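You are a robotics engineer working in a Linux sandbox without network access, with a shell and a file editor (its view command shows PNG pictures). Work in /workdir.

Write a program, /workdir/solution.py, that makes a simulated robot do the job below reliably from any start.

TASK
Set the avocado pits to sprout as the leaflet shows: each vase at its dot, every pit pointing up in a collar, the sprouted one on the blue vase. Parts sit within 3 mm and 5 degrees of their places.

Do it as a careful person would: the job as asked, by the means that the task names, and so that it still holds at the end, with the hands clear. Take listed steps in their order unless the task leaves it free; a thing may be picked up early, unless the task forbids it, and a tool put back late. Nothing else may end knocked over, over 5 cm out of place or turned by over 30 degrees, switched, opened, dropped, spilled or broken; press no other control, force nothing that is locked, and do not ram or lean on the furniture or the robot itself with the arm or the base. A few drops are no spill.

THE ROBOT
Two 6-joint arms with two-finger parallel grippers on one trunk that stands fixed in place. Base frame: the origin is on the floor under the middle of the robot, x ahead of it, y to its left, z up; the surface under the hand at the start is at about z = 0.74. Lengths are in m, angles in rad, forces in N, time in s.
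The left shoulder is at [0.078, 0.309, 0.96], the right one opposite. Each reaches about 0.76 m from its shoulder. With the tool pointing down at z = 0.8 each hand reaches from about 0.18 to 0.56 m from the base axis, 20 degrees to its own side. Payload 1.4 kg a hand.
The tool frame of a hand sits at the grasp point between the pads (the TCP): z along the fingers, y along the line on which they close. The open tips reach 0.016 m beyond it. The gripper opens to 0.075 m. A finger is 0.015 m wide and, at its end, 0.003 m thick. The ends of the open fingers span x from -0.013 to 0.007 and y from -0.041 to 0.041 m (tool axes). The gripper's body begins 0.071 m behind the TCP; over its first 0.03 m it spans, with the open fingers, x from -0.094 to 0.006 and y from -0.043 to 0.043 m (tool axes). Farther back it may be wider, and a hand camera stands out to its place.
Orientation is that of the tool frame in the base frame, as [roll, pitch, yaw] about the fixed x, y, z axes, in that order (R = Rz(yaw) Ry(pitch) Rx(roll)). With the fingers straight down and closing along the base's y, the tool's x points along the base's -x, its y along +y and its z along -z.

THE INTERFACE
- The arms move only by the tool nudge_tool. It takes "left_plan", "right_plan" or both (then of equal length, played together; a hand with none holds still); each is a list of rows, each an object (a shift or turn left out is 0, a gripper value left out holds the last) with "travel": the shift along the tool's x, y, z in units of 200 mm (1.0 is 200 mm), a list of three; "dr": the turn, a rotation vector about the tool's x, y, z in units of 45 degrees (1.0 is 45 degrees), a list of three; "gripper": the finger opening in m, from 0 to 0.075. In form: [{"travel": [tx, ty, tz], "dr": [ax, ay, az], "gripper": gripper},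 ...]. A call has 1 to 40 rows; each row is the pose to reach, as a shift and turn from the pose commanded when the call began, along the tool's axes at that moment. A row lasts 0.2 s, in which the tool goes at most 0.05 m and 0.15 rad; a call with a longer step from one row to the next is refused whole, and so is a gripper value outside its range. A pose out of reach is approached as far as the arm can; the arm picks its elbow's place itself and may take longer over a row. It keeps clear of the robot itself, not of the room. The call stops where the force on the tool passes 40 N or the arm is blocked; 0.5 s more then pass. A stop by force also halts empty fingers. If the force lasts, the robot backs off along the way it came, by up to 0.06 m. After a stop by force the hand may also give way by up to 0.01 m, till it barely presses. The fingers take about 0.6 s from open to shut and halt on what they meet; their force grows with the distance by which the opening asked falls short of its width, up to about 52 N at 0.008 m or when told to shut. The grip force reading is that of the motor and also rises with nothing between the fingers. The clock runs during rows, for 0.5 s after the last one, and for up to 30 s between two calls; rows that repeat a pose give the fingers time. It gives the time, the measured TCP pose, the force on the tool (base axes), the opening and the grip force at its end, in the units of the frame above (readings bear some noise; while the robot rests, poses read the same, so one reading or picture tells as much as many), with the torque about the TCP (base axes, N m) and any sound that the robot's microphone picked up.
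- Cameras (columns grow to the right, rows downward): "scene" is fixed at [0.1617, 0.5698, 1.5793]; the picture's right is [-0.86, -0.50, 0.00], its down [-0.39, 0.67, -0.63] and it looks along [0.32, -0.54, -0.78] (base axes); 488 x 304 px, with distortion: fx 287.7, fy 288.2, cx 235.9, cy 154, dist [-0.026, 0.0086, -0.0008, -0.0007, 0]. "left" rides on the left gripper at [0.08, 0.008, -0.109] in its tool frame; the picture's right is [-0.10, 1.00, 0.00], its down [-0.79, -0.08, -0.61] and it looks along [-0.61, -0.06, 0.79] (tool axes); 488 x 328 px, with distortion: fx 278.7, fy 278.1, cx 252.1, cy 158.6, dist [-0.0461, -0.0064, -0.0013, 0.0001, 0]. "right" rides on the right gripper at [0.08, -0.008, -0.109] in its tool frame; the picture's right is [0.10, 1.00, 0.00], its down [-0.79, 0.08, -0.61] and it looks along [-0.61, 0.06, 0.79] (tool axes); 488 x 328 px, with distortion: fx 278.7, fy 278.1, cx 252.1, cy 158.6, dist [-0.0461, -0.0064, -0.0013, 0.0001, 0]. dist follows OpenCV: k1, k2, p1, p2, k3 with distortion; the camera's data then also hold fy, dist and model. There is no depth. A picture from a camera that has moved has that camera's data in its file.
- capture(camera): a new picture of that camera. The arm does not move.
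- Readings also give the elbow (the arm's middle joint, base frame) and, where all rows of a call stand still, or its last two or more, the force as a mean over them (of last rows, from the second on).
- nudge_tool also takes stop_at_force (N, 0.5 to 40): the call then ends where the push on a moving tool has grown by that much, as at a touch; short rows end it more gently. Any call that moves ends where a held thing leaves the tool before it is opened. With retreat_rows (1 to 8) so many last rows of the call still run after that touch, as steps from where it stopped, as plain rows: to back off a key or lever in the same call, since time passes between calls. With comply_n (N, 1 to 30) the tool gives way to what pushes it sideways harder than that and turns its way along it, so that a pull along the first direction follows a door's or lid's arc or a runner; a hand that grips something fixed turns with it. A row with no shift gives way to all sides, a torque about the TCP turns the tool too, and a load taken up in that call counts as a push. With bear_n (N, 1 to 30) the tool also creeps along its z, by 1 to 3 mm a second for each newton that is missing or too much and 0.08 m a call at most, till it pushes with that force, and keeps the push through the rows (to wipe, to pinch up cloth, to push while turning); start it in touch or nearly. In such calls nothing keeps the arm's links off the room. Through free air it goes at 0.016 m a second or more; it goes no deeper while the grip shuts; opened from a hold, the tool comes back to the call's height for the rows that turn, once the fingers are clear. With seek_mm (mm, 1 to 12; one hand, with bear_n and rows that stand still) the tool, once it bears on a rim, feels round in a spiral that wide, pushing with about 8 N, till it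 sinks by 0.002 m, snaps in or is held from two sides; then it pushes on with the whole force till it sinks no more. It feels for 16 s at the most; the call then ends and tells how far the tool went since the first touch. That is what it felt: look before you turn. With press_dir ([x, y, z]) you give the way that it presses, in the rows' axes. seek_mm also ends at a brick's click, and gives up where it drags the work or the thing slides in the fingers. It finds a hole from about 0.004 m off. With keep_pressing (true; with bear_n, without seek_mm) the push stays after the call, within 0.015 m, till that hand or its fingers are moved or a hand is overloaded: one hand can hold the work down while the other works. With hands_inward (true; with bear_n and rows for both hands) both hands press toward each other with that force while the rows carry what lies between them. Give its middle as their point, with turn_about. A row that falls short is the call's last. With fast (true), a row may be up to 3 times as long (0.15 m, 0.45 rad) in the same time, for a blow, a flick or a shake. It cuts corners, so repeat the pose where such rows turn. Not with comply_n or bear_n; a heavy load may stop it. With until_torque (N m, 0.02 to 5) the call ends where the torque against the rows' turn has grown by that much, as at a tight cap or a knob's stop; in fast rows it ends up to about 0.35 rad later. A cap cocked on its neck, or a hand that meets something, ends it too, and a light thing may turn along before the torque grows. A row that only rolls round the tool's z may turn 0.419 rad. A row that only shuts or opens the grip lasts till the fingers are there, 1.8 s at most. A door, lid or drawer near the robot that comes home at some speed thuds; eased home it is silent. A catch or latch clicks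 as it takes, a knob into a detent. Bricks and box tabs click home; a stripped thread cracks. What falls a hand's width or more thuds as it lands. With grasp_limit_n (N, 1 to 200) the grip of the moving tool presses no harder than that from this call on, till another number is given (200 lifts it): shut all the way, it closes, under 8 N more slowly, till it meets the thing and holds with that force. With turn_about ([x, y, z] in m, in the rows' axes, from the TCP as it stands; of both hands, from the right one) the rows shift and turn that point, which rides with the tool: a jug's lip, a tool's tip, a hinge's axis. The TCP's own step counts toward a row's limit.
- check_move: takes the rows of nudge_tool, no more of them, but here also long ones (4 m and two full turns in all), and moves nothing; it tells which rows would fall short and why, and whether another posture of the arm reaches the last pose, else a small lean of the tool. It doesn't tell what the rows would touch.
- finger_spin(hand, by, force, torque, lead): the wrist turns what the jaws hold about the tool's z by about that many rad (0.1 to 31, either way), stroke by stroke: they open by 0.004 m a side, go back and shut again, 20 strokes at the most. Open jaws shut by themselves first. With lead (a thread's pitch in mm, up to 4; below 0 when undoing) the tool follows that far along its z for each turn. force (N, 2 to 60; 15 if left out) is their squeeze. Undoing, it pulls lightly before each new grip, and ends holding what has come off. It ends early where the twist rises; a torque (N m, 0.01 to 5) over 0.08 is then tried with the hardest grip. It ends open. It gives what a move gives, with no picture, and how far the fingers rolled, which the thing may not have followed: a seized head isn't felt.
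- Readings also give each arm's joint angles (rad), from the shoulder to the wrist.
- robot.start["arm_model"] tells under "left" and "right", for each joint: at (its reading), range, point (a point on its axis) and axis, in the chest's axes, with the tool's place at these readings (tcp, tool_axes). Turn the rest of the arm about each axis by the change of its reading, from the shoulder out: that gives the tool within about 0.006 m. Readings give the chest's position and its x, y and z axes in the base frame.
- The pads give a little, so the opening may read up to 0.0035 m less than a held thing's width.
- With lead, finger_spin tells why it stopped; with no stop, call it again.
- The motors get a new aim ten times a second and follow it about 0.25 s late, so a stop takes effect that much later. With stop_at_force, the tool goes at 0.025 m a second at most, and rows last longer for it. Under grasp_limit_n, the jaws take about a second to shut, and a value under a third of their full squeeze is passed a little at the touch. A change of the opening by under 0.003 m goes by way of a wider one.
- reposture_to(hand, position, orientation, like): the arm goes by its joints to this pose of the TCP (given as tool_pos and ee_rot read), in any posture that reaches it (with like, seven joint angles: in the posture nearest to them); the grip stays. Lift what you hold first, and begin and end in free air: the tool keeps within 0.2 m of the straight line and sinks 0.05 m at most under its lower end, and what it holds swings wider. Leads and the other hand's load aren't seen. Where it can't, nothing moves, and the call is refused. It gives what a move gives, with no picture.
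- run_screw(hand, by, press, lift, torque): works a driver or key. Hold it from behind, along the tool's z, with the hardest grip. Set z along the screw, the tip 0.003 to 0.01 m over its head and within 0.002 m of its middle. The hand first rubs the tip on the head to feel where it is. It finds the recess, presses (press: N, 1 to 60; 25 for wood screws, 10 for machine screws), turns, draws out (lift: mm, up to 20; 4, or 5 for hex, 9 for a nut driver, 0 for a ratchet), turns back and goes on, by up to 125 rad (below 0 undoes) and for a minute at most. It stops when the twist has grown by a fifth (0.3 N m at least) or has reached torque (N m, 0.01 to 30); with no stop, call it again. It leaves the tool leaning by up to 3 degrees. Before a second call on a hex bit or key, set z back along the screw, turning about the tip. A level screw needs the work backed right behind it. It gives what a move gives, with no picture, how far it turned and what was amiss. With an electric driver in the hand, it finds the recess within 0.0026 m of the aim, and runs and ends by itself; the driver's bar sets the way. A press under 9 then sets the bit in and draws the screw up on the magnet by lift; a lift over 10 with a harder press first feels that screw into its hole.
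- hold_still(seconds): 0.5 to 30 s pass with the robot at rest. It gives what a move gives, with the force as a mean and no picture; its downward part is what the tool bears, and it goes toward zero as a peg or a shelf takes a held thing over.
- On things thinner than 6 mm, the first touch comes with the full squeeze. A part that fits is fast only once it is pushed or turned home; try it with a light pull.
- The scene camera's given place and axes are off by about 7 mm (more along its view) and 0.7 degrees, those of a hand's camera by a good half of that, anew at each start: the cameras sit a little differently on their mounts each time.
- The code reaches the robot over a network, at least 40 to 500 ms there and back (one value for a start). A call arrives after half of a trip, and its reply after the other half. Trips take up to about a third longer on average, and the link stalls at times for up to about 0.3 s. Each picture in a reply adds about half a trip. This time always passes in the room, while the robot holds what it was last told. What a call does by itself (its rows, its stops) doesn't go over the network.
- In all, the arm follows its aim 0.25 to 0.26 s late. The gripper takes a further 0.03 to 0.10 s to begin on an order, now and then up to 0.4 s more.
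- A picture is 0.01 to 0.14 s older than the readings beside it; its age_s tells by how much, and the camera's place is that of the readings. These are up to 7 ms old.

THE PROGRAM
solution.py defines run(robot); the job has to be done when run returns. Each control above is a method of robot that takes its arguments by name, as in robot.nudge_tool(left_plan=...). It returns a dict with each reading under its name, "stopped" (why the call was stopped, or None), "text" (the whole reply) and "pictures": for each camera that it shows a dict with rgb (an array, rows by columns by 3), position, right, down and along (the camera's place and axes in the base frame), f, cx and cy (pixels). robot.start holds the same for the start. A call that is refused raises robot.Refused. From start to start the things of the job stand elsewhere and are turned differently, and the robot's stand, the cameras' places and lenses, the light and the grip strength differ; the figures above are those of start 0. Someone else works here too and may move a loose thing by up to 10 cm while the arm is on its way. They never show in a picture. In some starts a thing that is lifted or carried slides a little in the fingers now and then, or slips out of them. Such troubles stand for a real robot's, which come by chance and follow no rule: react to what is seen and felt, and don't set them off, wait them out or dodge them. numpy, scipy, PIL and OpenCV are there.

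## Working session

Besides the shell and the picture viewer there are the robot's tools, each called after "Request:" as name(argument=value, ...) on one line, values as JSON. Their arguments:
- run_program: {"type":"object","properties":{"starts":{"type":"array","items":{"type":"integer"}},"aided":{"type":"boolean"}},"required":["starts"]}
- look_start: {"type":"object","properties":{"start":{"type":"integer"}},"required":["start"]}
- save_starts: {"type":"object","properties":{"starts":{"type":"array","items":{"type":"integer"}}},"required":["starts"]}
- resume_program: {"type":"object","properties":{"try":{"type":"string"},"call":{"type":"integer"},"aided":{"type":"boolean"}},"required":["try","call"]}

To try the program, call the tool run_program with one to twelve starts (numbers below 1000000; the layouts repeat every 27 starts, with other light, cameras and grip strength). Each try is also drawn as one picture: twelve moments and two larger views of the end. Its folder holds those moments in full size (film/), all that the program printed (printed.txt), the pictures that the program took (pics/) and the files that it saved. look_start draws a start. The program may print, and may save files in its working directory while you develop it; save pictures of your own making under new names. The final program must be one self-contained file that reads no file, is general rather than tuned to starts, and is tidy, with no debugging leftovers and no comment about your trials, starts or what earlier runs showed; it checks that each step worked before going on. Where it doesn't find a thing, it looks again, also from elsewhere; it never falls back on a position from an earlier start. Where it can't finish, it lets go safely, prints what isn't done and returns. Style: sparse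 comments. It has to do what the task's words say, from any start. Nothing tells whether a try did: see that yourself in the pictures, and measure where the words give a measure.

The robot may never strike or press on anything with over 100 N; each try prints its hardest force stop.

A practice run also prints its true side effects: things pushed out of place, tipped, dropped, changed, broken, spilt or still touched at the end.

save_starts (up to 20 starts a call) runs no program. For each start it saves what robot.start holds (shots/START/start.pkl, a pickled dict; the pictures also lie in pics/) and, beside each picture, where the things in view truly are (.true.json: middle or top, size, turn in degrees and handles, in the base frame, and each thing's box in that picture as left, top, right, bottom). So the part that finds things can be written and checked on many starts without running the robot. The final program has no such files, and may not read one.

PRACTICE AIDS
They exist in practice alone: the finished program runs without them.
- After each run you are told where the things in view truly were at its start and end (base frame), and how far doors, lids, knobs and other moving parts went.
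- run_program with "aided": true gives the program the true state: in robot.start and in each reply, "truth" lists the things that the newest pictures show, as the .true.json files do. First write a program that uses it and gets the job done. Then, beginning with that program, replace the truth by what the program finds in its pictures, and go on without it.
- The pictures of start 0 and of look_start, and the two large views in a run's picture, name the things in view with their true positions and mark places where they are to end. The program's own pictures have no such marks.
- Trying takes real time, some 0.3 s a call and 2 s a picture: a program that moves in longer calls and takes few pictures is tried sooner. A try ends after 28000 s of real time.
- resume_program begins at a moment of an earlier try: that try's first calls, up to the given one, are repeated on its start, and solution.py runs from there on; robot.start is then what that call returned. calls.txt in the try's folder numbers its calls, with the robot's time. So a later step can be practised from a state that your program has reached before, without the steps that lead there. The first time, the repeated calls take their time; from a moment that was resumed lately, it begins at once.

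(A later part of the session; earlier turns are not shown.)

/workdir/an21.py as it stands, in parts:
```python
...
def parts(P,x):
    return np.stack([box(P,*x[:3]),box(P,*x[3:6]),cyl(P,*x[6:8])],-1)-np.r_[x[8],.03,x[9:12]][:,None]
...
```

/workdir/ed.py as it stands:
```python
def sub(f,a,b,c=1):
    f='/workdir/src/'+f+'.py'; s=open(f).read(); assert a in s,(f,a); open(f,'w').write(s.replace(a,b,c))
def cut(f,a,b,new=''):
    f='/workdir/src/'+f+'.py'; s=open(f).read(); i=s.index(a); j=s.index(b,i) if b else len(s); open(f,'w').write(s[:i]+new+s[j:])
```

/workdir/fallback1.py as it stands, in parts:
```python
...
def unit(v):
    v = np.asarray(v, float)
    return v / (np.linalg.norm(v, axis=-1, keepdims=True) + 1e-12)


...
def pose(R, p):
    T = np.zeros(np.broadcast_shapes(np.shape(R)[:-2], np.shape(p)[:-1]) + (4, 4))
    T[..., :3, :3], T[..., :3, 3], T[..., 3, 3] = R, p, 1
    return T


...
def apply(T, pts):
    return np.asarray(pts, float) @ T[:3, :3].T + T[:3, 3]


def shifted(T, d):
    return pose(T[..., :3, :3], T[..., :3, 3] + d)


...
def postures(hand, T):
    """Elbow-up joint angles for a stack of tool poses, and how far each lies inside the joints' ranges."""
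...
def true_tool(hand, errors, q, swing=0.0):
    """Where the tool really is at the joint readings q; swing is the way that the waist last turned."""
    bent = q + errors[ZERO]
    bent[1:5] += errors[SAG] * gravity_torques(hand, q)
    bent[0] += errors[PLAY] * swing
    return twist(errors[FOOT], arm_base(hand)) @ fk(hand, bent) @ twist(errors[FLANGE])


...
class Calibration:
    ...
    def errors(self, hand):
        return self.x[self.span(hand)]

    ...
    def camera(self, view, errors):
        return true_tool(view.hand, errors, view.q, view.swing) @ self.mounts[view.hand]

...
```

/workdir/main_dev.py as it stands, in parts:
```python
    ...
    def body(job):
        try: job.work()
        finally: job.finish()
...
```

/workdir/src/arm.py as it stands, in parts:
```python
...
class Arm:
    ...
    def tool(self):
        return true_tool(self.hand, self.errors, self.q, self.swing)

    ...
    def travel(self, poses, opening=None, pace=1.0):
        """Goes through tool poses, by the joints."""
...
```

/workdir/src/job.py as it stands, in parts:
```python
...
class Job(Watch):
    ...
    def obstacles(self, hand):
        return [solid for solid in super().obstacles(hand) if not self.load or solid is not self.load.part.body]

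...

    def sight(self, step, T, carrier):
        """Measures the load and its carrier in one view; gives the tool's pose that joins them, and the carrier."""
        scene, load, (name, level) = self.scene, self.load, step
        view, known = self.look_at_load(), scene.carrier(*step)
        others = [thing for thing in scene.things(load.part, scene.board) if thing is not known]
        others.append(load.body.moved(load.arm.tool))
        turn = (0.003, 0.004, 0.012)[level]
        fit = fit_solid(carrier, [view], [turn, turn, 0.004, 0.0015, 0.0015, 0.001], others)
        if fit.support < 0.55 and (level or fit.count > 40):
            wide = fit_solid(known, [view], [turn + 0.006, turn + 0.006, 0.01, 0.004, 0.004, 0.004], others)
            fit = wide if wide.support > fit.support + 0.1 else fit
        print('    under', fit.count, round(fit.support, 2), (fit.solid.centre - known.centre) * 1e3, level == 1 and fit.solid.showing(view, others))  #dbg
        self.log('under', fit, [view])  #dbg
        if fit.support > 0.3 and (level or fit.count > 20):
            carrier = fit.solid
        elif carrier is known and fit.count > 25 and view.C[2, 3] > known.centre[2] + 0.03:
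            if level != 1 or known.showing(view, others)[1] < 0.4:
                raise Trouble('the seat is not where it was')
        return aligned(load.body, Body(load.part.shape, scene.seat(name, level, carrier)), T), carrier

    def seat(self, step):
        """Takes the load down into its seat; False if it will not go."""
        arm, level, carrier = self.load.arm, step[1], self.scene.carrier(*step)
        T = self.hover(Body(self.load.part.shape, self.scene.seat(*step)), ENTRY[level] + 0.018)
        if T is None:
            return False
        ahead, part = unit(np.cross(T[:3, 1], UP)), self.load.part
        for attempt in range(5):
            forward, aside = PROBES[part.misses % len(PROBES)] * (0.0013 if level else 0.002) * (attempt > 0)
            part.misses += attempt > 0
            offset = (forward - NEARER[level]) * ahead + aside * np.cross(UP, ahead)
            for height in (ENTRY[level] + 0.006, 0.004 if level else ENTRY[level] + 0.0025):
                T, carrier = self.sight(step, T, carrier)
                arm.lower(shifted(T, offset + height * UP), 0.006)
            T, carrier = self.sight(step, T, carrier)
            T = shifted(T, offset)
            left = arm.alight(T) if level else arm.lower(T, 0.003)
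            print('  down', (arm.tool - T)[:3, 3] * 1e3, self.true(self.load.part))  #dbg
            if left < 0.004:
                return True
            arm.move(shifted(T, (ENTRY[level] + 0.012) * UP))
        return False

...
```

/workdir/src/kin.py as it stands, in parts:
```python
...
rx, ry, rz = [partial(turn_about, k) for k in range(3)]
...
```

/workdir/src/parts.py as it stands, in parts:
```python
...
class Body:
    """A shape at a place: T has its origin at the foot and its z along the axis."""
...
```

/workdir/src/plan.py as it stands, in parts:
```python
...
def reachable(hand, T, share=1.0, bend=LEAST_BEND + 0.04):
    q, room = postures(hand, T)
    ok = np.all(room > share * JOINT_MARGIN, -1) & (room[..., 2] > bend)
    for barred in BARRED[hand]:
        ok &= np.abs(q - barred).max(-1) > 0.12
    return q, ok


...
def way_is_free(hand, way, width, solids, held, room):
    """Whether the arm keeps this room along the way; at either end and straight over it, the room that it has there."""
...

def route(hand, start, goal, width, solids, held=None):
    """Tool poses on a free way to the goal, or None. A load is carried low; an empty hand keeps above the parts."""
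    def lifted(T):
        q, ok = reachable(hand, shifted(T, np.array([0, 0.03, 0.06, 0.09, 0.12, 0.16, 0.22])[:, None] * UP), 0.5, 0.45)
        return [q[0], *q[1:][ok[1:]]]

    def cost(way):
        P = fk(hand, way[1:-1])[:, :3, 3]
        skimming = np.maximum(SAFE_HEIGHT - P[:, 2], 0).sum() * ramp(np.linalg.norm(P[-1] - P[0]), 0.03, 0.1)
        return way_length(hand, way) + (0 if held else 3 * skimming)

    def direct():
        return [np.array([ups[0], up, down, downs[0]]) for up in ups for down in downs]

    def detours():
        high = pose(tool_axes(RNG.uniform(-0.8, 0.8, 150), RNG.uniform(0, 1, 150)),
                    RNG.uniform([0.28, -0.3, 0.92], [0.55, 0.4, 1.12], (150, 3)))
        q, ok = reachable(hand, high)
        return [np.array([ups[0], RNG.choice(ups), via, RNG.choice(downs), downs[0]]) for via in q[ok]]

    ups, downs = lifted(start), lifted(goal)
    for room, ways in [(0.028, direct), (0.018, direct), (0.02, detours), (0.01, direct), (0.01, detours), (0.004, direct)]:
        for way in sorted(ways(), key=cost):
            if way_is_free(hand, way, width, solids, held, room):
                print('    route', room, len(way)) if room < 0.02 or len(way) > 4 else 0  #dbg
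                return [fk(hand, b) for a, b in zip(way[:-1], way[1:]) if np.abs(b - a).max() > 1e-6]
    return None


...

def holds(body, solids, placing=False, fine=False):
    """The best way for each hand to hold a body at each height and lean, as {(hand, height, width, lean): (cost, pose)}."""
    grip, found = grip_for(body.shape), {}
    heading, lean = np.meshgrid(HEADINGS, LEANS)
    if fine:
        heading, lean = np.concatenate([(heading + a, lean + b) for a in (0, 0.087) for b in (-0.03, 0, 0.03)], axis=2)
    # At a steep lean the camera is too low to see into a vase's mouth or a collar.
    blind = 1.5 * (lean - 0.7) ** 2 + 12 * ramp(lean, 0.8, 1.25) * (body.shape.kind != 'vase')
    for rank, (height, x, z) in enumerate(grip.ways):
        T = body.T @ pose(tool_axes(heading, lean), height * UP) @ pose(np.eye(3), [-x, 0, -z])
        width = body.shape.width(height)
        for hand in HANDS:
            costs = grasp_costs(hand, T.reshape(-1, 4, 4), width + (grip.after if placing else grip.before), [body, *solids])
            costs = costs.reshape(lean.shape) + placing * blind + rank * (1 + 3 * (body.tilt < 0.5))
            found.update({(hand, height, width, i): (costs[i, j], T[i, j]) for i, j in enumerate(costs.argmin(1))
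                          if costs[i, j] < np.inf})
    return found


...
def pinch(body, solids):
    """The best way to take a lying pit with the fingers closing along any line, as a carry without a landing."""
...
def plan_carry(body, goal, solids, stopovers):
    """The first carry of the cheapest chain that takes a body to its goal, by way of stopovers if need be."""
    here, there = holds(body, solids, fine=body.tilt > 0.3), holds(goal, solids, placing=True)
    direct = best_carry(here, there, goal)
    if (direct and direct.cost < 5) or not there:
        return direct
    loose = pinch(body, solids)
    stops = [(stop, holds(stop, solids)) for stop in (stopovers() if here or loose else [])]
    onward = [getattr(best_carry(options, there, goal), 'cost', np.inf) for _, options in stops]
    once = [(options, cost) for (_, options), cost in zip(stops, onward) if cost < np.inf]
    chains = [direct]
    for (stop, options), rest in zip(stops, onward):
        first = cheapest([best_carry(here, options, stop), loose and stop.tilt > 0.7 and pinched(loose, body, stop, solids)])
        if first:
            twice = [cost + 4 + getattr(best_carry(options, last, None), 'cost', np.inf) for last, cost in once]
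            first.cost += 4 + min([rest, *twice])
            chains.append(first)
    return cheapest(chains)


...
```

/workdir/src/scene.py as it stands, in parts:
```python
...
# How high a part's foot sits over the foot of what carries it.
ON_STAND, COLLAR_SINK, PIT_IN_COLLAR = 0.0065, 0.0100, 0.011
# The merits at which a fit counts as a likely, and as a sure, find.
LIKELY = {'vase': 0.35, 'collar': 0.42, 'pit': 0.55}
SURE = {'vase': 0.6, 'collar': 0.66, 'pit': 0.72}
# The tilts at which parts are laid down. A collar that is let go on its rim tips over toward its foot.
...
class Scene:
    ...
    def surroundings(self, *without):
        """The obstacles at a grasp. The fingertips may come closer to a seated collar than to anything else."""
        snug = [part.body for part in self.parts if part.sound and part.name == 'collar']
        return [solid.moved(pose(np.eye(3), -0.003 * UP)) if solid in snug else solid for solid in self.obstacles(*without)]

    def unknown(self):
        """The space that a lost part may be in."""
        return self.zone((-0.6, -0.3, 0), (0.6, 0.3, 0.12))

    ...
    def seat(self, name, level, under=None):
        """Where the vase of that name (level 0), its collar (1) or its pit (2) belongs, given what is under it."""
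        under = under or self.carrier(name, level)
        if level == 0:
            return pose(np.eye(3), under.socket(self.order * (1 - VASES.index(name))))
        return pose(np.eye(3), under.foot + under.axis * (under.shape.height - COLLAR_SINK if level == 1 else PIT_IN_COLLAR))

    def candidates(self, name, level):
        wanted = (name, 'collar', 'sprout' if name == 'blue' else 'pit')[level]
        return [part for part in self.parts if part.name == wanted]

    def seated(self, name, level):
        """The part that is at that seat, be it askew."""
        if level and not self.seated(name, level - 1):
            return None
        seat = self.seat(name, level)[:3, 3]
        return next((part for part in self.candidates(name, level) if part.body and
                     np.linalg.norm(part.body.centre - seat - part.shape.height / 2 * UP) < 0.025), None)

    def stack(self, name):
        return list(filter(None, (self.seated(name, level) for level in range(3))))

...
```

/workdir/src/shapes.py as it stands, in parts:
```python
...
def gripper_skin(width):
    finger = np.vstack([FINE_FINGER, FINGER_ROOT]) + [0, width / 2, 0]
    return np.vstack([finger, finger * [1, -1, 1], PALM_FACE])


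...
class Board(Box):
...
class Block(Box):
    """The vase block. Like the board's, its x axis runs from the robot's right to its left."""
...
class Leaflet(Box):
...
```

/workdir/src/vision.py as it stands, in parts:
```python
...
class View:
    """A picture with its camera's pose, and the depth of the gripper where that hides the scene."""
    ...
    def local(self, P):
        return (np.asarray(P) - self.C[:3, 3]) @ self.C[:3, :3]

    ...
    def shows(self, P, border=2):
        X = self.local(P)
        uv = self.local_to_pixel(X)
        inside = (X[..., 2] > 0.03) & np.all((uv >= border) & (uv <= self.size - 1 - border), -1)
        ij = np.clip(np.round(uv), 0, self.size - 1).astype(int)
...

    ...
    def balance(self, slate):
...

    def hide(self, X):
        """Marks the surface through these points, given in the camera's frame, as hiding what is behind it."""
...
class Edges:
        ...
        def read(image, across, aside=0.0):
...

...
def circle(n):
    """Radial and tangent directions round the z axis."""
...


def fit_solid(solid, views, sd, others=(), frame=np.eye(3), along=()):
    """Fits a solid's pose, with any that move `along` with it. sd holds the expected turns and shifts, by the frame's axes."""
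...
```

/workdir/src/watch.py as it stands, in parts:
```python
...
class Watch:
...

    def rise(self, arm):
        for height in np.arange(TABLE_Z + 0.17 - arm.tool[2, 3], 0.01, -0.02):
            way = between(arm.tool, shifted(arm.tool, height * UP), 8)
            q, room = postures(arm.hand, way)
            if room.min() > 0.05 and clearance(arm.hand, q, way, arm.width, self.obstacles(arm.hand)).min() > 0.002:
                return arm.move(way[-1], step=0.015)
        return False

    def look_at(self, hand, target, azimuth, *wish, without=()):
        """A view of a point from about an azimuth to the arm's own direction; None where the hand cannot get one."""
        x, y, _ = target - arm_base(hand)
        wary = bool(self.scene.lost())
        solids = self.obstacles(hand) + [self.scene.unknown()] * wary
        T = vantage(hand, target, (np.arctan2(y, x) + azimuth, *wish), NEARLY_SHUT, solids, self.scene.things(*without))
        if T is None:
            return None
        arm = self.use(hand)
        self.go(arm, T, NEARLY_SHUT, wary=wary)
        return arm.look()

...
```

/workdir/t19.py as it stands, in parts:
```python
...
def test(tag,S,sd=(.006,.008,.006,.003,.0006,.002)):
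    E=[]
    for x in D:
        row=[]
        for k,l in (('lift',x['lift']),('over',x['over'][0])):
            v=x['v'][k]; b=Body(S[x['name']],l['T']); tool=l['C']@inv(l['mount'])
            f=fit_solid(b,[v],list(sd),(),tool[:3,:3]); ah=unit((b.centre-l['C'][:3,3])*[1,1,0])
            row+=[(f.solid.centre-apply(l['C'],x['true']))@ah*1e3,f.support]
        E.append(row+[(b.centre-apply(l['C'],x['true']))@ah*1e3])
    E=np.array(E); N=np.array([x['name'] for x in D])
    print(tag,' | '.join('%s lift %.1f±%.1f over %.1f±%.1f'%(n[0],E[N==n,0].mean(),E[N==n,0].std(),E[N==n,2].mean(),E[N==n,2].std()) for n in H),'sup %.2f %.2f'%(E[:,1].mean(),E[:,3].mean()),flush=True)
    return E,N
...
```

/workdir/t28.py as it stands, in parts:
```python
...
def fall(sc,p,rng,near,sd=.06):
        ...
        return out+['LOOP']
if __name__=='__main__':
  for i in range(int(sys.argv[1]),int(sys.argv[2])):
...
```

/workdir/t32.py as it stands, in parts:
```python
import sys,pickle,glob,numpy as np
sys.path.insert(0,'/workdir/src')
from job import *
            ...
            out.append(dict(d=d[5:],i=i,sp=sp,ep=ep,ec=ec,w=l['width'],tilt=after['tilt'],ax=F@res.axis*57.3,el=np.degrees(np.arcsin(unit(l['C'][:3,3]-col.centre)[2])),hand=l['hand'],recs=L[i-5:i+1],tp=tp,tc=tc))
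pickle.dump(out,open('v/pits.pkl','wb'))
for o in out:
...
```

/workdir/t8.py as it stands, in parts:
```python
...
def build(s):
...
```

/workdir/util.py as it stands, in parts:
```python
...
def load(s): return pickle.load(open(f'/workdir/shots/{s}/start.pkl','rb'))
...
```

```bash
cd /workdir; export OMP_NUM_THREADS=1; cat > t33.py <<'E'
import sys,pickle,glob,time,numpy as np
sys.path.insert(0,'/workdir/src')
from job import *
np.set_printoptions(precision=1,suppress=True,linewidth=200)
def mkview(l):
    v=View(l['pic'],l['C']); v.hide(apply(inv(l['mount']),gripper_skin(l['width']))); v.balance(l['slate']); return v
def mkthings(l):
    out=[]
    for ty,n,T in l['things']:
        out.append({'Board':lambda:Board(T,BOARD_SIZE),'Block':lambda:Block(T,BLOCK_SIZE),'Leaflet':lambda:Leaflet(T,LEAFLET_SIZE),'Body':lambda:Body(SHAPES[n[0]] if n else STAND,T)}[ty]())
    return out
if __name__=='__main__':
  O=pickle.load(open('v/pits.pkl','rb')); R={}
  for o in O:
    if o['el']>60: continue
    l=o['recs'][-1]; v=mkview(l); th=mkthings(l); pit=Body(SHAPES['sprout' if o['sp'] else 'pit'],o['recs'][-2]['T'])
    block=th[1]; cur=Body(SHAPES['collar'],l['T'])
    vases=[t for t in th if isinstance(t,Body) and t.shape.kind=='vase']
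    cols=[t for t in th if isinstance(t,Body) and t.shape.kind=='collar']
    known=min(cols,key=lambda c:np.linalg.norm(c.centre-cur.centre)); vase=min(vases,key=lambda c:np.linalg.norm((c.centre-cur.centre)[:2]))
    nom=[Body(SHAPES['collar'],pose(np.eye(3),x.foot+UP*(x.shape.height-COLLAR_SINK))) for x in vases]; mine=nom[vases.index(vase)]
    pits=[t for t in th if isinstance(t,Body) and t.shape.kind=='pit' and t.centre[2]>.83 and np.linalg.norm((t.centre-cur.centre)[:2])>.04]+[pit]
    ah=unit((pit.centre-l['C'][:3,3])*[1,1,0]); F=np.array([ah,np.cross(UP,ah),UP])
    def err(c): return o['ep']-F@(c.centre-o['tc']['centre'])*1e3
    res={'cur':err(cur),'known':err(known),'nom':err(mine)}
    rest=[th[2],*pits]
    g=fit_solid(mine,[v],[.004]*3+[.003]*3,rest,along=[block,*vases,*[n for n in nom if n is not mine]]); res['all']=err(g.solid)
    g2=fit_solid(mine,[v],[.004]*3+[.003]*3,rest+[block]+[x for x in vases+nom if x is not mine and x is not vase],along=[vase]); res['stack']=err(g2.solid)
    oth=[*rest,block,*vases,*[n for n in nom if n is not mine]]
    for nm,gg in (('all',g),('stack',g2)):
        f=fit_solid(gg.solid,[v],[.006,.006,.004,.0008,.0008,.0004],oth); res[nm+'+']=err(f.solid)
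    f=fit_solid(mine,[v],[.006,.006,.004,.003,.003,.003],oth); res['alone']=err(f.solid)
    for k,e in res.items(): R.setdefault(k,[]).append(e)
    if np.abs(res['cur'][:2]).max()>2 or np.abs(res['all+'][:2]).max()>2: print(o['d'],o['i'],'el%.0f'%o['el'],' '.join('%s %s'%(k,e[:2]) for k,e in res.items() if k not in('known','nom')),'%.2f %.2f'%(g.support,g2.support))
  for k,e in R.items(): e=np.array(e); print(k,np.round(e.mean(0),2).tolist(),np.round(e.std(0),2).tolist(),(np.hypot(*e.T[:2])>2).sum())
E
time python t33.py
```

```text
035_start0 83 el23 cur [1.5 0.5] all [ 3.2 -0.1] stack [1.3 0.4] all+ [2.5 0.7] stack+ [1.4 0.5] alone [1.4 0.5] 0.49 0.59
035_start0 95 el18 cur [0.3 0.2] all [3.9 0.4] stack [1.1 0.3] all+ [3.  0.7] stack+ [0.9 0.2] alone [0.4 0.2] 0.49 0.46
035_start0 151 el-13 cur [-2.2  0.2] all [-1.1  0.3] stack [-1.7  0.3] all+ [-1.1  0.4] stack+ [-1.8  0.3] alone [-4.2  0.6] 0.46 0.55
035_start25 105 el21 cur [0.1 0.6] all [2.9 4. ] stack [4.4 1.5] all+ [3.  3.8] stack+ [3.9 1.3] alone [-0.   0.6] 0.45 0.43
036_start108 130 el21 cur [4.  1.1] all [2.8 0.6] stack [0.4 0.3] all+ [2.4 0.6] stack+ [0.2 0.2] alone [0.2 0.2] 0.46 0.53
036_start108 149 el20 cur [2.9 0.7] all [0.9 0.2] stack [1.6 0.4] all+ [0.4 0.1] stack+ [1.2 0.2] alone [0. 0.] 0.50 0.48
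036_start108 161 el-9 cur [ 2.1 -0.2] all [ 2.2 -0.6] stack [1.1 0. ] all+ [ 2.1 -0.5] stack+ [ 1.2 -0.6] alone [-0.  -0.9] 0.48 0.45
036_start108 173 el-12 cur [0.3 5.1] all [2.4 0.9] stack [1.  1.4] all+ [2.2 0.8] stack+ [0.9 1. ] alone [-0.8  0.7] 0.39 0.40
036_start108 185 el15 cur [ 0.9 -0.2] all [3.9 0.3] stack [4.8 0.3] all+ [ 3.  -0.2] stack+ [ 4.1 -0.2] alone [-8.4  1.6] 0.38 0.36
036_start108 204 el-10 cur [-1.9  3.9] all [0.1 0.6] stack [-1.5  0.4] all+ [-0.   0.8] stack+ [-1.5  0.4] alone [-1.1  0.5] 0.45 0.56
036_start108 237 el13 cur [-3.2  0.2] all [0.5 0.4] stack [ 0.8 -0.5] all+ [ 0.3 -0.4] stack+ [ 0.5 -0.4] alone [-3.   0.1] 0.49 0.41
036_start108 261 el17 cur [-0.1 -0.2] all [3.8 0.4] stack [-0.1 -0.2] all+ [2.8 0.1] stack+ [-0.1 -0.2] alone [-0.  -0.2] 0.48 0.47
036_start108 281 el-3 cur [-4.  -0.4] all [1.3 0.5] stack [0.8 0.4] all+ [1.1 0.3] stack+ [0.5 0.1] alone [-3.2 -0.7] 0.52 0.58
036_start113 83 el21 cur [0.5 0.2] all [3.4 0.8] stack [0.6 0.3] all+ [3.2 0.8] stack+ [0.6 0.3] alone [0.6 0.3] 0.49 0.53
036_start113 107 el20 cur [-1.6  0.1] all [-2.9  0.2] stack [-1.8  0.1] all+ [-2.4  0.1] stack+ [-1.7  0.1] alone [-1.7  0.1] 0.47 0.53
036_start115 137 el16 cur [-2.2 -0.7] all [-0.5 -0.3] stack [-1.6 -0.6] all+ [-0.8 -0.5] stack+ [-1.7 -0.6] alone [-2.  -0.7] 0.47 0.46
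036_start123 127 el24 cur [-0.7 -0.3] all [-3.5  0.2] stack [0.4 0.1] all+ [-2.  -0.3] stack+ [-0.4 -0.2] alone [2.9 0.7] 0.53 0.61
cur [-0.02, 0.21, -0.44] [1.08, 0.77, 0.56] 9
known [0.04, 0.33, -1.23] [1.46, 1.2, 1.22] 19
nom [-0.53, 0.39, -1.42] [1.36, 1.26, 1.52] 30
all [0.72, 0.22, -0.48] [1.52, 0.68, 0.53] 23
stack [0.34, 0.15, -0.37] [1.42, 0.5, 0.37] 10
all+ [0.45, 0.18, -0.44] [1.16, 0.56, 0.42] 11
stack+ [0.29, 0.12, -0.37] [1.32, 0.47, 0.36] 9
alone [-0.27, 0.12, -0.34] [1.29, 0.42, 0.46] 6
real	0m40.508s
user	0m40.258s
sys	0m0.187s
```

```bash
cd /workdir; export OMP_NUM_THREADS=1; cp src_bak4/vision.py src/vision.py; cat > t34.py <<'E'
import sys,pickle,glob,numpy as np
sys.path.insert(0,'/workdir/src')
from job import *
np.set_printoptions(precision=2,suppress=True,linewidth=200)
X=[];Y=[];Z=[]
for d in sorted(glob.glob('runs/03[256]_*')):
    L,shots,cal=pickle.load(open(f'{d}/log.pkl','rb')); prev=None
    for i,l in enumerate(L[:-1]):
        if l['tag']=='track pit' and L[i-1]['tag']=='under' and l['truth']:
            pit=Body(SHAPES['pit'],l['T'])
            def near(w,c):
                t=[t for t in l['truth'] if w in t['name']]
                return min(t,key=lambda t:np.linalg.norm(np.array(t['centre'])-c)) if t else None
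            tp,tc=near('avocado',pit.centre),near('collar',pit.centre)
            if not tc: continue
            dd=(np.array(tp['centre'])-tc['centre'])*1e3
            if np.abs(dd[:2]).max()<6: X+=list(pit.axis[:2]); Y+=list(dd[:2]); Z.append(dd[2])
X,Y=np.array(X),np.array(Y); print(len(X),X@Y/(X@X),np.std(Y-X*(X@Y/(X@X))),np.mean(Z)); k=np.abs(X)>.1; print(np.c_[X[k],Y[k]].T)
from scipy.optimize import least_squares
S=SHAPES['pit']
for t in (0,5,10,15,25):
    R=ry(np.radians(t)); ring=circle(24)[0]*.0114
    def f(x):
        P=(ring-[x[0],0,x[1]])@R; r=np.hypot(P[:,0],P[:,1]); z=P[:,2]+S.height/2
        return np.interp(r,S.outside[:14,0],S.outside[:14,1])-z
    x=least_squares(f,[0,.019]).x; print(t,x*1e3,x[0]/max(np.sin(np.radians(t)),1e-9)*1e3)
E
python t34.py
```

```text
118 6.176654069093348 0.3385020976493063 21.000000000000014
[[ 0.1  -0.11  0.17  0.23  0.16 -0.18  0.15 -0.21  0.16]
 [ 1.    0.    2.    2.    1.   -1.    1.   -1.    0.  ]]
0 [-0.   18.74] -1.751995033742924e-07
5 [ 0.31 18.69] 3.506118602353675
10 [ 0.63 18.62] 3.6489367808171522
15 [ 1.   18.51] 3.8470300183848063
25 [ 1.81 18.17] 4.27718669226126
```

```bash
cd /workdir; export OMP_NUM_THREADS=1; cat > e8.py <<'E'
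from ed import *
sub('scene','''ON_STAND, COLLAR_SINK, PIT_IN_COLLAR = 0.0065, 0.0100, 0.011
''','''ON_STAND, COLLAR_SINK, PIT_IN_COLLAR = 0.0065, 0.0100, 0.011
# A pit that leans in a collar turns about this height over its foot.
PIT_PIVOT = 0.017
''')
sub('scene','''    def stack(self, name):
''','''    def centre_collar(self, name):
        """Puts a collar right under the pit last seen resting in it, which is the easier to measure; False if none was."""
        pit, collar = self.seated(name, 2), self.seated(name, 1)
        if pit is None or pit.body.tilt > 0.5:
            return False
        foot = pit.body.foot + PIT_PIVOT * pit.body.axis - (PIT_PIVOT + PIT_IN_COLLAR) * UP
        if np.linalg.norm(foot - collar.body.foot) > 0.008:
            return False
        collar.body = Body(collar.shape, pose(np.eye(3), foot))
        return True

    def stack(self, name):
''')
sub('job','''    def sight(self, step, T, carrier):
        """Measures the load and its carrier in one view; gives the tool's pose that joins them, and the carrier."""
''','''    def sight(self, step, T, carrier, sure):
        """Measures the load and its carrier in one view; gives the tool's pose that joins them, and the carrier."""
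''')
sub('job','''        turn = (0.003, 0.004, 0.012)[level]
        fit = fit_solid(carrier, [view], [turn, turn, 0.004, 0.0015, 0.0015, 0.001], others)
        if fit.support < 0.55 and (level or fit.count > 40):''','''        turn, shift = (0.003, 0.004, 0.012)[level], 0.0004 if sure else 0.0015
        fit = fit_solid(carrier, [view], [turn, turn, 0.004, shift, shift, 0.7 * shift], others)
        if fit.support < 0.55 and not sure and (level or fit.count > 40):''')
sub('job','''        elif carrier is known and fit.count > 25''','''        elif carrier is known and not sure and fit.count > 25''')
sub('job','''        arm, level, carrier = self.load.arm, step[1], self.scene.carrier(*step)
''','''        arm, (name, level) = self.load.arm, step
        sure = level == 2 and self.scene.centre_collar(name)
        carrier = self.scene.carrier(*step)
''')
sub('job','self.sight(step, T, carrier)','self.sight(step, T, carrier, sure)',5)
sub('plan','''def holds(body, solids, placing=False, fine=False):''','''def holds(body, solids, placing=False, fine=False, by_sight=False):''')
sub('plan','placing * blind','by_sight * blind')
sub('plan','''    here, there = holds(body, solids, fine=body.tilt > 0.3), holds(goal, solids, placing=True)
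''','''    righting = body.shape.kind == 'pit' and body.tilt < 0.5 and np.linalg.norm(body.centre - goal.centre) < 0.008
    here, there = holds(body, solids, fine=body.tilt > 0.3), holds(goal, solids, placing=True, by_sight=not righting)
''')
E
python e8.py; cat > t35.py <<'E'
import sys,pickle,numpy as np,cv2
sys.path.insert(0,'/workdir/src')
from job import *
L,shots,cal=pickle.load(open('runs/036_start132/log.pkl','rb'))
S=[]
for i,s in enumerate(shots):
    C=cal.camera(type('V',(),dict(hand=s['hand'],q=s['q'],swing=s['swing'])),cal.errors(s['hand'])); v=View(s['pic'],C)
    if s['n']>114 and v.shows(np.array([[.624,.681,.764],[.45,.66,.76]]),25).all(): S.append((np.linalg.norm(C[:3,3]-[.55,.68,.76]),i))
print(sorted(S)[:12])
ims=[cv2.resize(shots[i]['pic']['rgb'][::-1,::-1],None,fx=1.3,fy=1.3) for _,i in sorted(S)[:12:3]]
while len(ims)<4: ims.append(ims[0])
cv2.imwrite('v/a.png',np.vstack([np.hstack(ims[:2]),np.hstack(ims[2:])])[...,::-1])
E
python t35.py
```

```text
[(np.float64(0.4449909128069089), 96), (np.float64(0.49906806614189403), 134), (np.float64(0.509742078372289), 83), (np.float64(0.5448681780769319), 107), (np.float64(0.5477279756128405), 135), (np.float64(0.5701689761013984), 75), (np.float64(0.5773930591091647), 61), (np.float64(0.5851890773551642), 133), (np.float64(0.5910849241741447), 87), (np.float64(0.5915082623229746), 95), (np.float64(0.592428064837238), 111), (np.float64(0.5925596557546039), 53)]
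```

View /workdir/v/a.png

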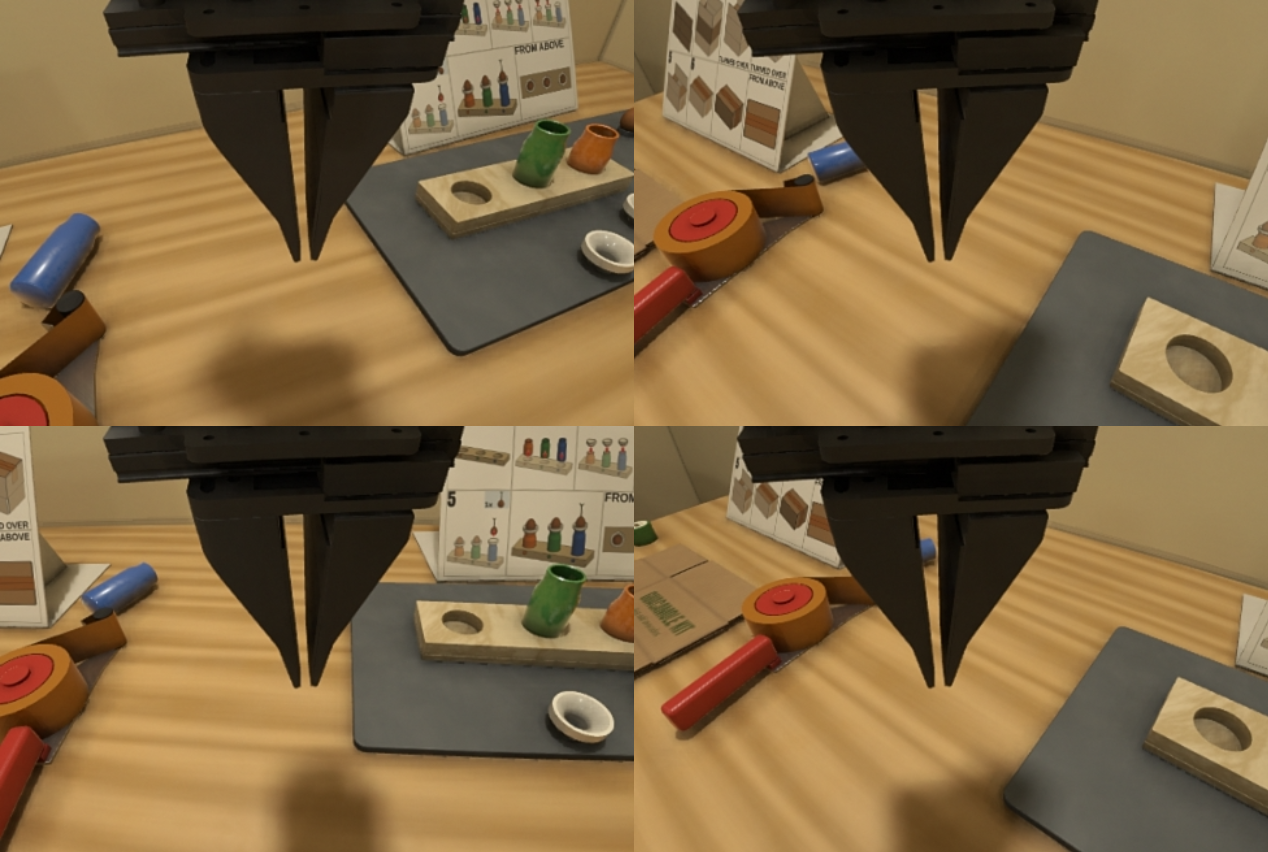

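```bash
cd /workdir; export OMP_NUM_THREADS=1; cat > t36.py <<'E'
import sys,pickle,glob,re,numpy as np
sys.path.insert(0,'/workdir/src')
from job import *
np.set_printoptions(precision=2,suppress=True,linewidth=200)
runs=0;slip=0
for d in sorted(glob.glob('runs/0[1-4]*_*')):
    try:
        txt=open(f'{d}/full.txt').read(); tr=pickle.load(open(f'{d}/trace.pkl','rb')); L,shots,cal=pickle.load(open(f'{d}/log.pkl','rb'))
    except Exception as e: continue
    if 'SABO' in txt or not shots or not isinstance(shots[0],dict) or not shots[0].get('truth'): continue
    stops=re.findall(r'STOP (.*)',txt); idx=[i for i,t in enumerate(tr) if t[4]]
    names=[(re.findall(r"\('\w+', \d\) (\w+)",txt[:m.start()]) or ['?'])[-1] for m in re.finditer('STOP ',txt)]
    runs+=1; slip+=any('left the tool' in s for s in stops)
    for s,i,n in zip(stops,idx,names):
        if 'left the tool' not in s: continue
        p=fk(tr[i][0],tr[i][2])[:3,3]; w={'pit':'plain','sprout':'sprouted'}.get(n,n)
        before=[t['centre'] for x in shots if x['n']<=i for t in x['truth'] or [] if w in t['name']]
        after=[t for x in [x for x in shots if x['n']>i][:12] for t in x['truth'] or [] if w in t['name']]
        new=[t for t in after if min(np.linalg.norm(np.array(t['centre'])-b) for b in before[-30:])>.004] or after
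        t=min(new,key=lambda t:np.linalg.norm((t['centre']-p)[:2])) if new else None
        print(d[5:],n,p,'->',t and (np.array(t['centre']),t.get('tilt'),int(1e3*np.linalg.norm((t['centre']-p)[:2]))))
print(runs,slip)
E
python t36.py 2>&1 | sed 's/array//g' | tail -60
```

```text
Traceback (most recent call last):
  File "/workdir/t36.py", line 10, in <module>
    if 'SABO' in txt or not shots or not isinstance(shots[0],dict) or not shots[0].get('truth'): continue
                                                    ~~~~~^^^
KeyError: 0
```

```bash
cd /workdir; export OMP_NUM_THREADS=1; sed -i "s/or not shots or not/or not isinstance(shots,list) or not shots or not/" t36.py; python t36.py 2>&1 | sed 's/array//g' | tail -60
```

```text
019_start0 pit [ 0.6  -0.28  0.9 ] -> (([ 0.59, -0.01,  0.77]), 104, 278)
019_start21 orange [0.5  0.47 0.84] -> (([0.5 , 0.47, 0.79]), 0, 2)
019_start24 green [0.52 0.12 0.9 ] -> (([0.47, 0.2 , 0.8 ]), 0, 92)
025_start0 collar [ 0.4  -0.16  0.82] -> (([ 0.41, -0.14,  0.76]), 50, 26)
028_start11 collar [ 0.42 -0.01  0.83] -> (([ 0.42, -0.01,  0.77]), 0, 2)
028_start11 pit [ 0.5  -0.23  0.83] -> (([ 0.49, -0.18,  0.77]), 99, 53)
028_start11 pit [ 0.42 -0.16  0.84] -> (([ 0.54, -0.06,  0.77]), 108, 157)
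028_start13 pit [ 0.57 -0.27  0.83] -> (([ 0.63, -0.23,  0.77]), 104, 67)
028_start13 sprout [ 0.53 -0.21  0.84] -> (([ 0.54, -0.26,  0.76]), 100, 57)
028_start13 pit [ 0.63 -0.01  0.93] -> (([0.63, 0.  , 0.88]), 14, 9)
028_start14 pit [ 0.56 -0.01  0.95] -> (([ 0.56, -0.02,  0.88]), 15, 6)
029_start15 blue [0.46 0.33 0.83] -> (([0.45, 0.3 , 0.78]), 90, 31)
029_start17 pit [ 0.52 -0.23  0.84] -> (([ 0.61, -0.22,  0.77]), 108, 84)
029_start17 pit [ 0.33 -0.01  0.83] -> (([ 0.1 , -0.04,  0.75]), 111, 236)
029_start21 collar [0.44 0.13 0.82] -> (([0.44, 0.12, 0.77]), 0, 2)
029_start25 pit [0.58 0.05 1.01] -> (([ 0.39, -0.11,  0.77]), 108, 247)
032_start16 collar [0.43 0.11 0.82] -> (([0.43, 0.12, 0.77]), 0, 5)
032_start16 pit [ 0.44 -0.21  0.89] -> (([ 0.46, -0.04,  0.77]), 104, 162)
032_start17 collar [0.34 0.16 0.82] -> (([0.36, 0.15, 0.75]), 4, 19)
032_start25 orange [0.43 0.33 0.93] -> (([0.46, 0.4 , 0.76]), 90, 80)
032_start25 pit [ 0.52 -0.27  0.84] -> (([ 0.53, -0.28,  0.78]), 9, 6)
032_start25 pit [ 0.52 -0.28  0.93] -> (([ 0.57, -0.36,  0.76]), 96, 101)
032_start25 pit [ 0.57 -0.2   0.97] -> (([ 0.52, -0.23,  0.77]), 108, 58)
032_start25 pit [ 0.52 -0.23  0.89] -> (([ 0.68, -0.09,  0.77]), 101, 209)
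035_start0 pit [ 0.49 -0.26  0.84] -> (([ 0.6 , -0.21,  0.77]), 108, 118)
036_start108 pit [ 0.49 -0.26  0.84] -> (([ 0.52, -0.23,  0.77]), 104, 40)
036_start132 blue [0.44 0.4  0.84] -> (([0.47, 0.41, 0.76]), 90, 25)
036_start132 blue [0.49 0.39 0.84] -> (([0.62, 0.68, 0.76]), 90, 321)
56 17
```

```bash
cd /workdir; export OMP_NUM_THREADS=1; cat > e9.py <<'E'
from ed import *
sub('plan','''def route(hand, start, goal, width, solids, held=None):
    """Tool poses on a free way to the goal, or None. A load is carried low; an empty hand keeps above the parts."""
    def lifted(T):
        q, ok = reachable(hand, shifted(T, np.array([0, 0.03, 0.06, 0.09, 0.12, 0.16, 0.22])[:, None] * UP), 0.5, 0.45)
        return [q[0], *q[1:][ok[1:]]]

''','''def raised(hand, T, heights):
    """The posture at T, and those that can be had at some heights over it; the tool tilts where the wrist's range ends."""
    q = postures(hand, shifted(T, np.append(0, heights)[:, None] * UP))[0]
    q[1:, 3] = np.minimum(q[1:, 3], Q_HIGH[3] - 0.6 * JOINT_MARGIN[3])
    return [q[0], *q[1:][reachable(hand, fk(hand, q[1:]), 0.5, 0.45)[1]]]


def route(hand, start, goal, width, solids, held=None):
    """Tool poses on a free way to the goal, or None. A load is carried low; an empty hand keeps above the parts."""
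''')
sub('plan','''    ups, downs = lifted(start), lifted(goal)
''','''    ups, downs = [raised(hand, T, [0.03, 0.06, 0.09, 0.12, 0.16, 0.22]) for T in (start, goal)]
''')
cut('watch','''    def rise(self, arm):''','''    def look_at(''','''    def rise(self, arm):
        """Takes a low hand up, as far as it can go toward a height over all the parts."""
        start, *ups = raised(arm.hand, arm.tool, np.arange(TABLE_Z + 0.17 - arm.tool[2, 3], 0.01, -0.02))
        for up in ups:
            if way_is_free(arm.hand, [start, up], arm.width, self.obstacles(arm.hand), None, 0.004):
                return arm.travel([fk(arm.hand, up)])
        return False

''')
E
python e9.py; cat t28.py; cat > t37.py <<'E'
import sys,pickle,numpy as np
sys.path.insert(0,'/workdir/src')
from job import *
np.set_printoptions(precision=3,suppress=True,linewidth=200)
L,shots,cal=pickle.load(open('runs/036_start132/log.pkl','rb')); sc=pickle.load(open('runs/036_start132/scene.pkl','rb'))
T=true_tool('left',cal.errors('left'),np.array([ 0.092,0.965,1.08,1.361,-0.279,0.581]))
print(postures('left',T)[0])
print(raised('left',T,[]))
start,*ups=raised('left',T,np.arange(TABLE_Z+.17-T[2,3],.01,-.02))
for u in ups: print(u,fk('left',u)[:3,3],way_is_free('left',[start,u],.004,sc.obstacles(),None,.004))
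G=fk('left',np.array([-0.37,0.562,1.255,1.407,0.245,0.018]))
print([route('left',S,G,.004,sc.obstacles()+[sc.unknown()]) is not None for S in (T,fk('left',ups[0]))])
E
python t37.py
```

```text
from t8 import *
def fall(sc,p,rng,near,sd=.06):
    for _ in range(400):
        c=near+rng.normal(0,sd,3); c[0]=max(c[0],.24); g=sc.ground(c)
        if np.ptp(sc.ground(c+.012*circle(8)[0])[:,2])>0: continue
        tilt=100 if p.name=='sprout' else rng.choice([96,99,104,108]) if p.name=='pit' else rng.choice([0,50.5,180]) if p.name=='collar' else 90
        b=resting(p.shape,rz(rng.uniform(0,6.28))@ry(np.radians(tilt))@UP,c[:2],g[2]); P=apply(b.T,b.shape.skin)
        if min(t.distance(P).min() for t in sc.things(p)+TRUNK)>-.001 and c[0]<.72: p.body=b; return
def sim(s,rng,kinds):
    sc=build(s); out=[]; which=rng.choice(kinds)
    for k,step in enumerate(STEPS):
        p=[q for q in sc.candidates(*step) if not q.sound][0]
        if k<which: p.body=Body(p.shape,sc.seat(*step)); p.sound=True; continue
        [setattr(q,'body',None) for q in sc.candidates(*step) if q is not p and not q.sound]
        u=rng.uniform(0,1); fall(sc,p,rng,p.body.centre*u+(1-u)*sc.seat(*step)[:3,3]); out.append('%s %s %d'%(p.name,p.body.centre.round(2),np.degrees(p.body.tilt)))
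        for n in range(6):
            plan=sc.next_carry(*step)
            if not plan: return out+['FAIL']
            q,c=plan; direct=np.allclose(c.landing.T,sc.seat(*step)); out.append('%s%s%s>%d %.1f'%(q.name[0],c.hand[0].upper(),'*'*int(q.shape.kind=='pit' and c.height>.021 or c.height<.005),np.degrees(c.landing.tilt),c.cost))
            if direct: return out
            q.body=c.landing; q.sound=None
            if q.body.tilt>1:
                ax=q.body.axis if q.name!='collar' else unit(q.body.axis*[1,1,0])*np.sin(.881)+UP*np.cos(.881)
                q.body=resting(q.shape,rz(rng.normal(0,.1))@ax,q.body.centre[:2]+rng.normal(0,.003,2),sc.ground(q.body.centre)[2])
        return out+['LOOP']
if __name__=='__main__':
  for i in range(int(sys.argv[1]),int(sys.argv[2])):
    t=time.time(); print(i,' | '.join(sim(i%27,np.random.default_rng(i),eval(sys.argv[3]))),'%.0fs'%(time.time()-t),flush=True)
[ 0.107  1.     1.021  1.399 -0.274  0.545]
[array([ 0.107,  1.   ,  1.021,  1.399, -0.274,  0.545])]
[ 0.107  0.963  0.815  1.476 -0.274  0.545] [0.476 0.412 0.897] True
[ 0.107  0.964  0.893  1.476 -0.274  0.545] [0.459 0.41  0.882] True
[ 0.107  0.974  0.954  1.476 -0.274  0.545] [0.444 0.409 0.869] True
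    route 0.01 5
    route 0.018 4
[True, True]
```

```bash
cd /workdir; export OMP_NUM_THREADS=1; cat > t38.py <<'E'
from t28 import *
def case(i):
    rng=np.random.default_rng(i); sc=build(i%27); which=rng.choice([6,7,8])
    for k,step in enumerate(STEPS):
        p=[q for q in sc.candidates(*step) if not q.sound][0]
        if k<which: p.body=Body(p.shape,sc.seat(*step)); p.sound=True; continue
        [setattr(q,'body',None) for q in sc.candidates(*step) if q is not p and not q.sound]
        u=rng.uniform(0,1)**2; fall(sc,p,rng,p.body.centre*(1-u)+u*sc.seat(*step)[:3,3],.09)
        return sc,p,step
def graspable(b,solids): return bool(holds(b,solids,fine=True)) or pinch(b,solids) is not None
if __name__=='__main__':
  n=0
  for i in range(int(sys.argv[1]),int(sys.argv[2])):
    sc,p,step=case(i)
    if graspable(p.body,sc.surroundings(p)): continue
    n+=1; loose=[q for q in sc.parts if q is not p and not q.sound]
    if graspable(p.body,sc.surroundings(p,*loose)): why='loose parts'
    else:
        why=[nm+str(l) for nm in VASES for l in (1,0) if graspable(p.body,sc.surroundings(p,*loose,*sc.stack(nm)[l:]))]
        why=why or ('all stacks' if graspable(p.body,sc.surroundings(*sc.parts)) else 'stands' if graspable(p.body,sc.surroundings(*sc.parts,*sc.stands)) else 'leaflet' if graspable(p.body,sc.surroundings(*sc.parts,sc.leaflet)) else 'block' if graspable(p.body,sc.surroundings(*sc.parts,sc.block)) else 'bare' if graspable(p.body,[]) else 'none')
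    print(i,p.name,p.body.centre.round(2),'block',sc.block.local(p.body.centre)[:2].round(2),why,flush=True)
  print('bad',n)
E
(timeout 550 python t38.py 0 150 > v/o1.txt &  timeout 550 python t38.py 150 300 > v/o2.txt; wait); cat v/o1.txt v/o2.txt
```

```text
13 sprout [0.7  0.01 0.78] block [-0.01 -0.07] ['green0']
15 sprout [ 0.62 -0.01  0.78] block [-0.06 -0.06] ['green1', 'green0', 'blue1', 'blue0']
68 pit [ 0.59 -0.07  0.8 ] block [-0.06 -0.03] ['orange1', 'orange0', 'green1', 'green0']
93 sprout [0.69 0.02 0.76] block [-0.06 -0.13] block
95 pit [0.56 0.04 0.8 ] block [ 0.05 -0.01] ['green1', 'green0', 'blue1', 'blue0']
141 pit [ 0.55 -0.01  0.8 ] block [-0.05  0.  ] ['green1', 'green0', 'blue1', 'blue0']
bad 6
194 sprout [ 0.6  -0.1   0.81] block [-0.05  0.  ] ['green1', 'green0', 'blue1', 'blue0']
210 pit [ 0.63 -0.02  0.77] block [-0.17 -0.07] loose parts
bad 2
```

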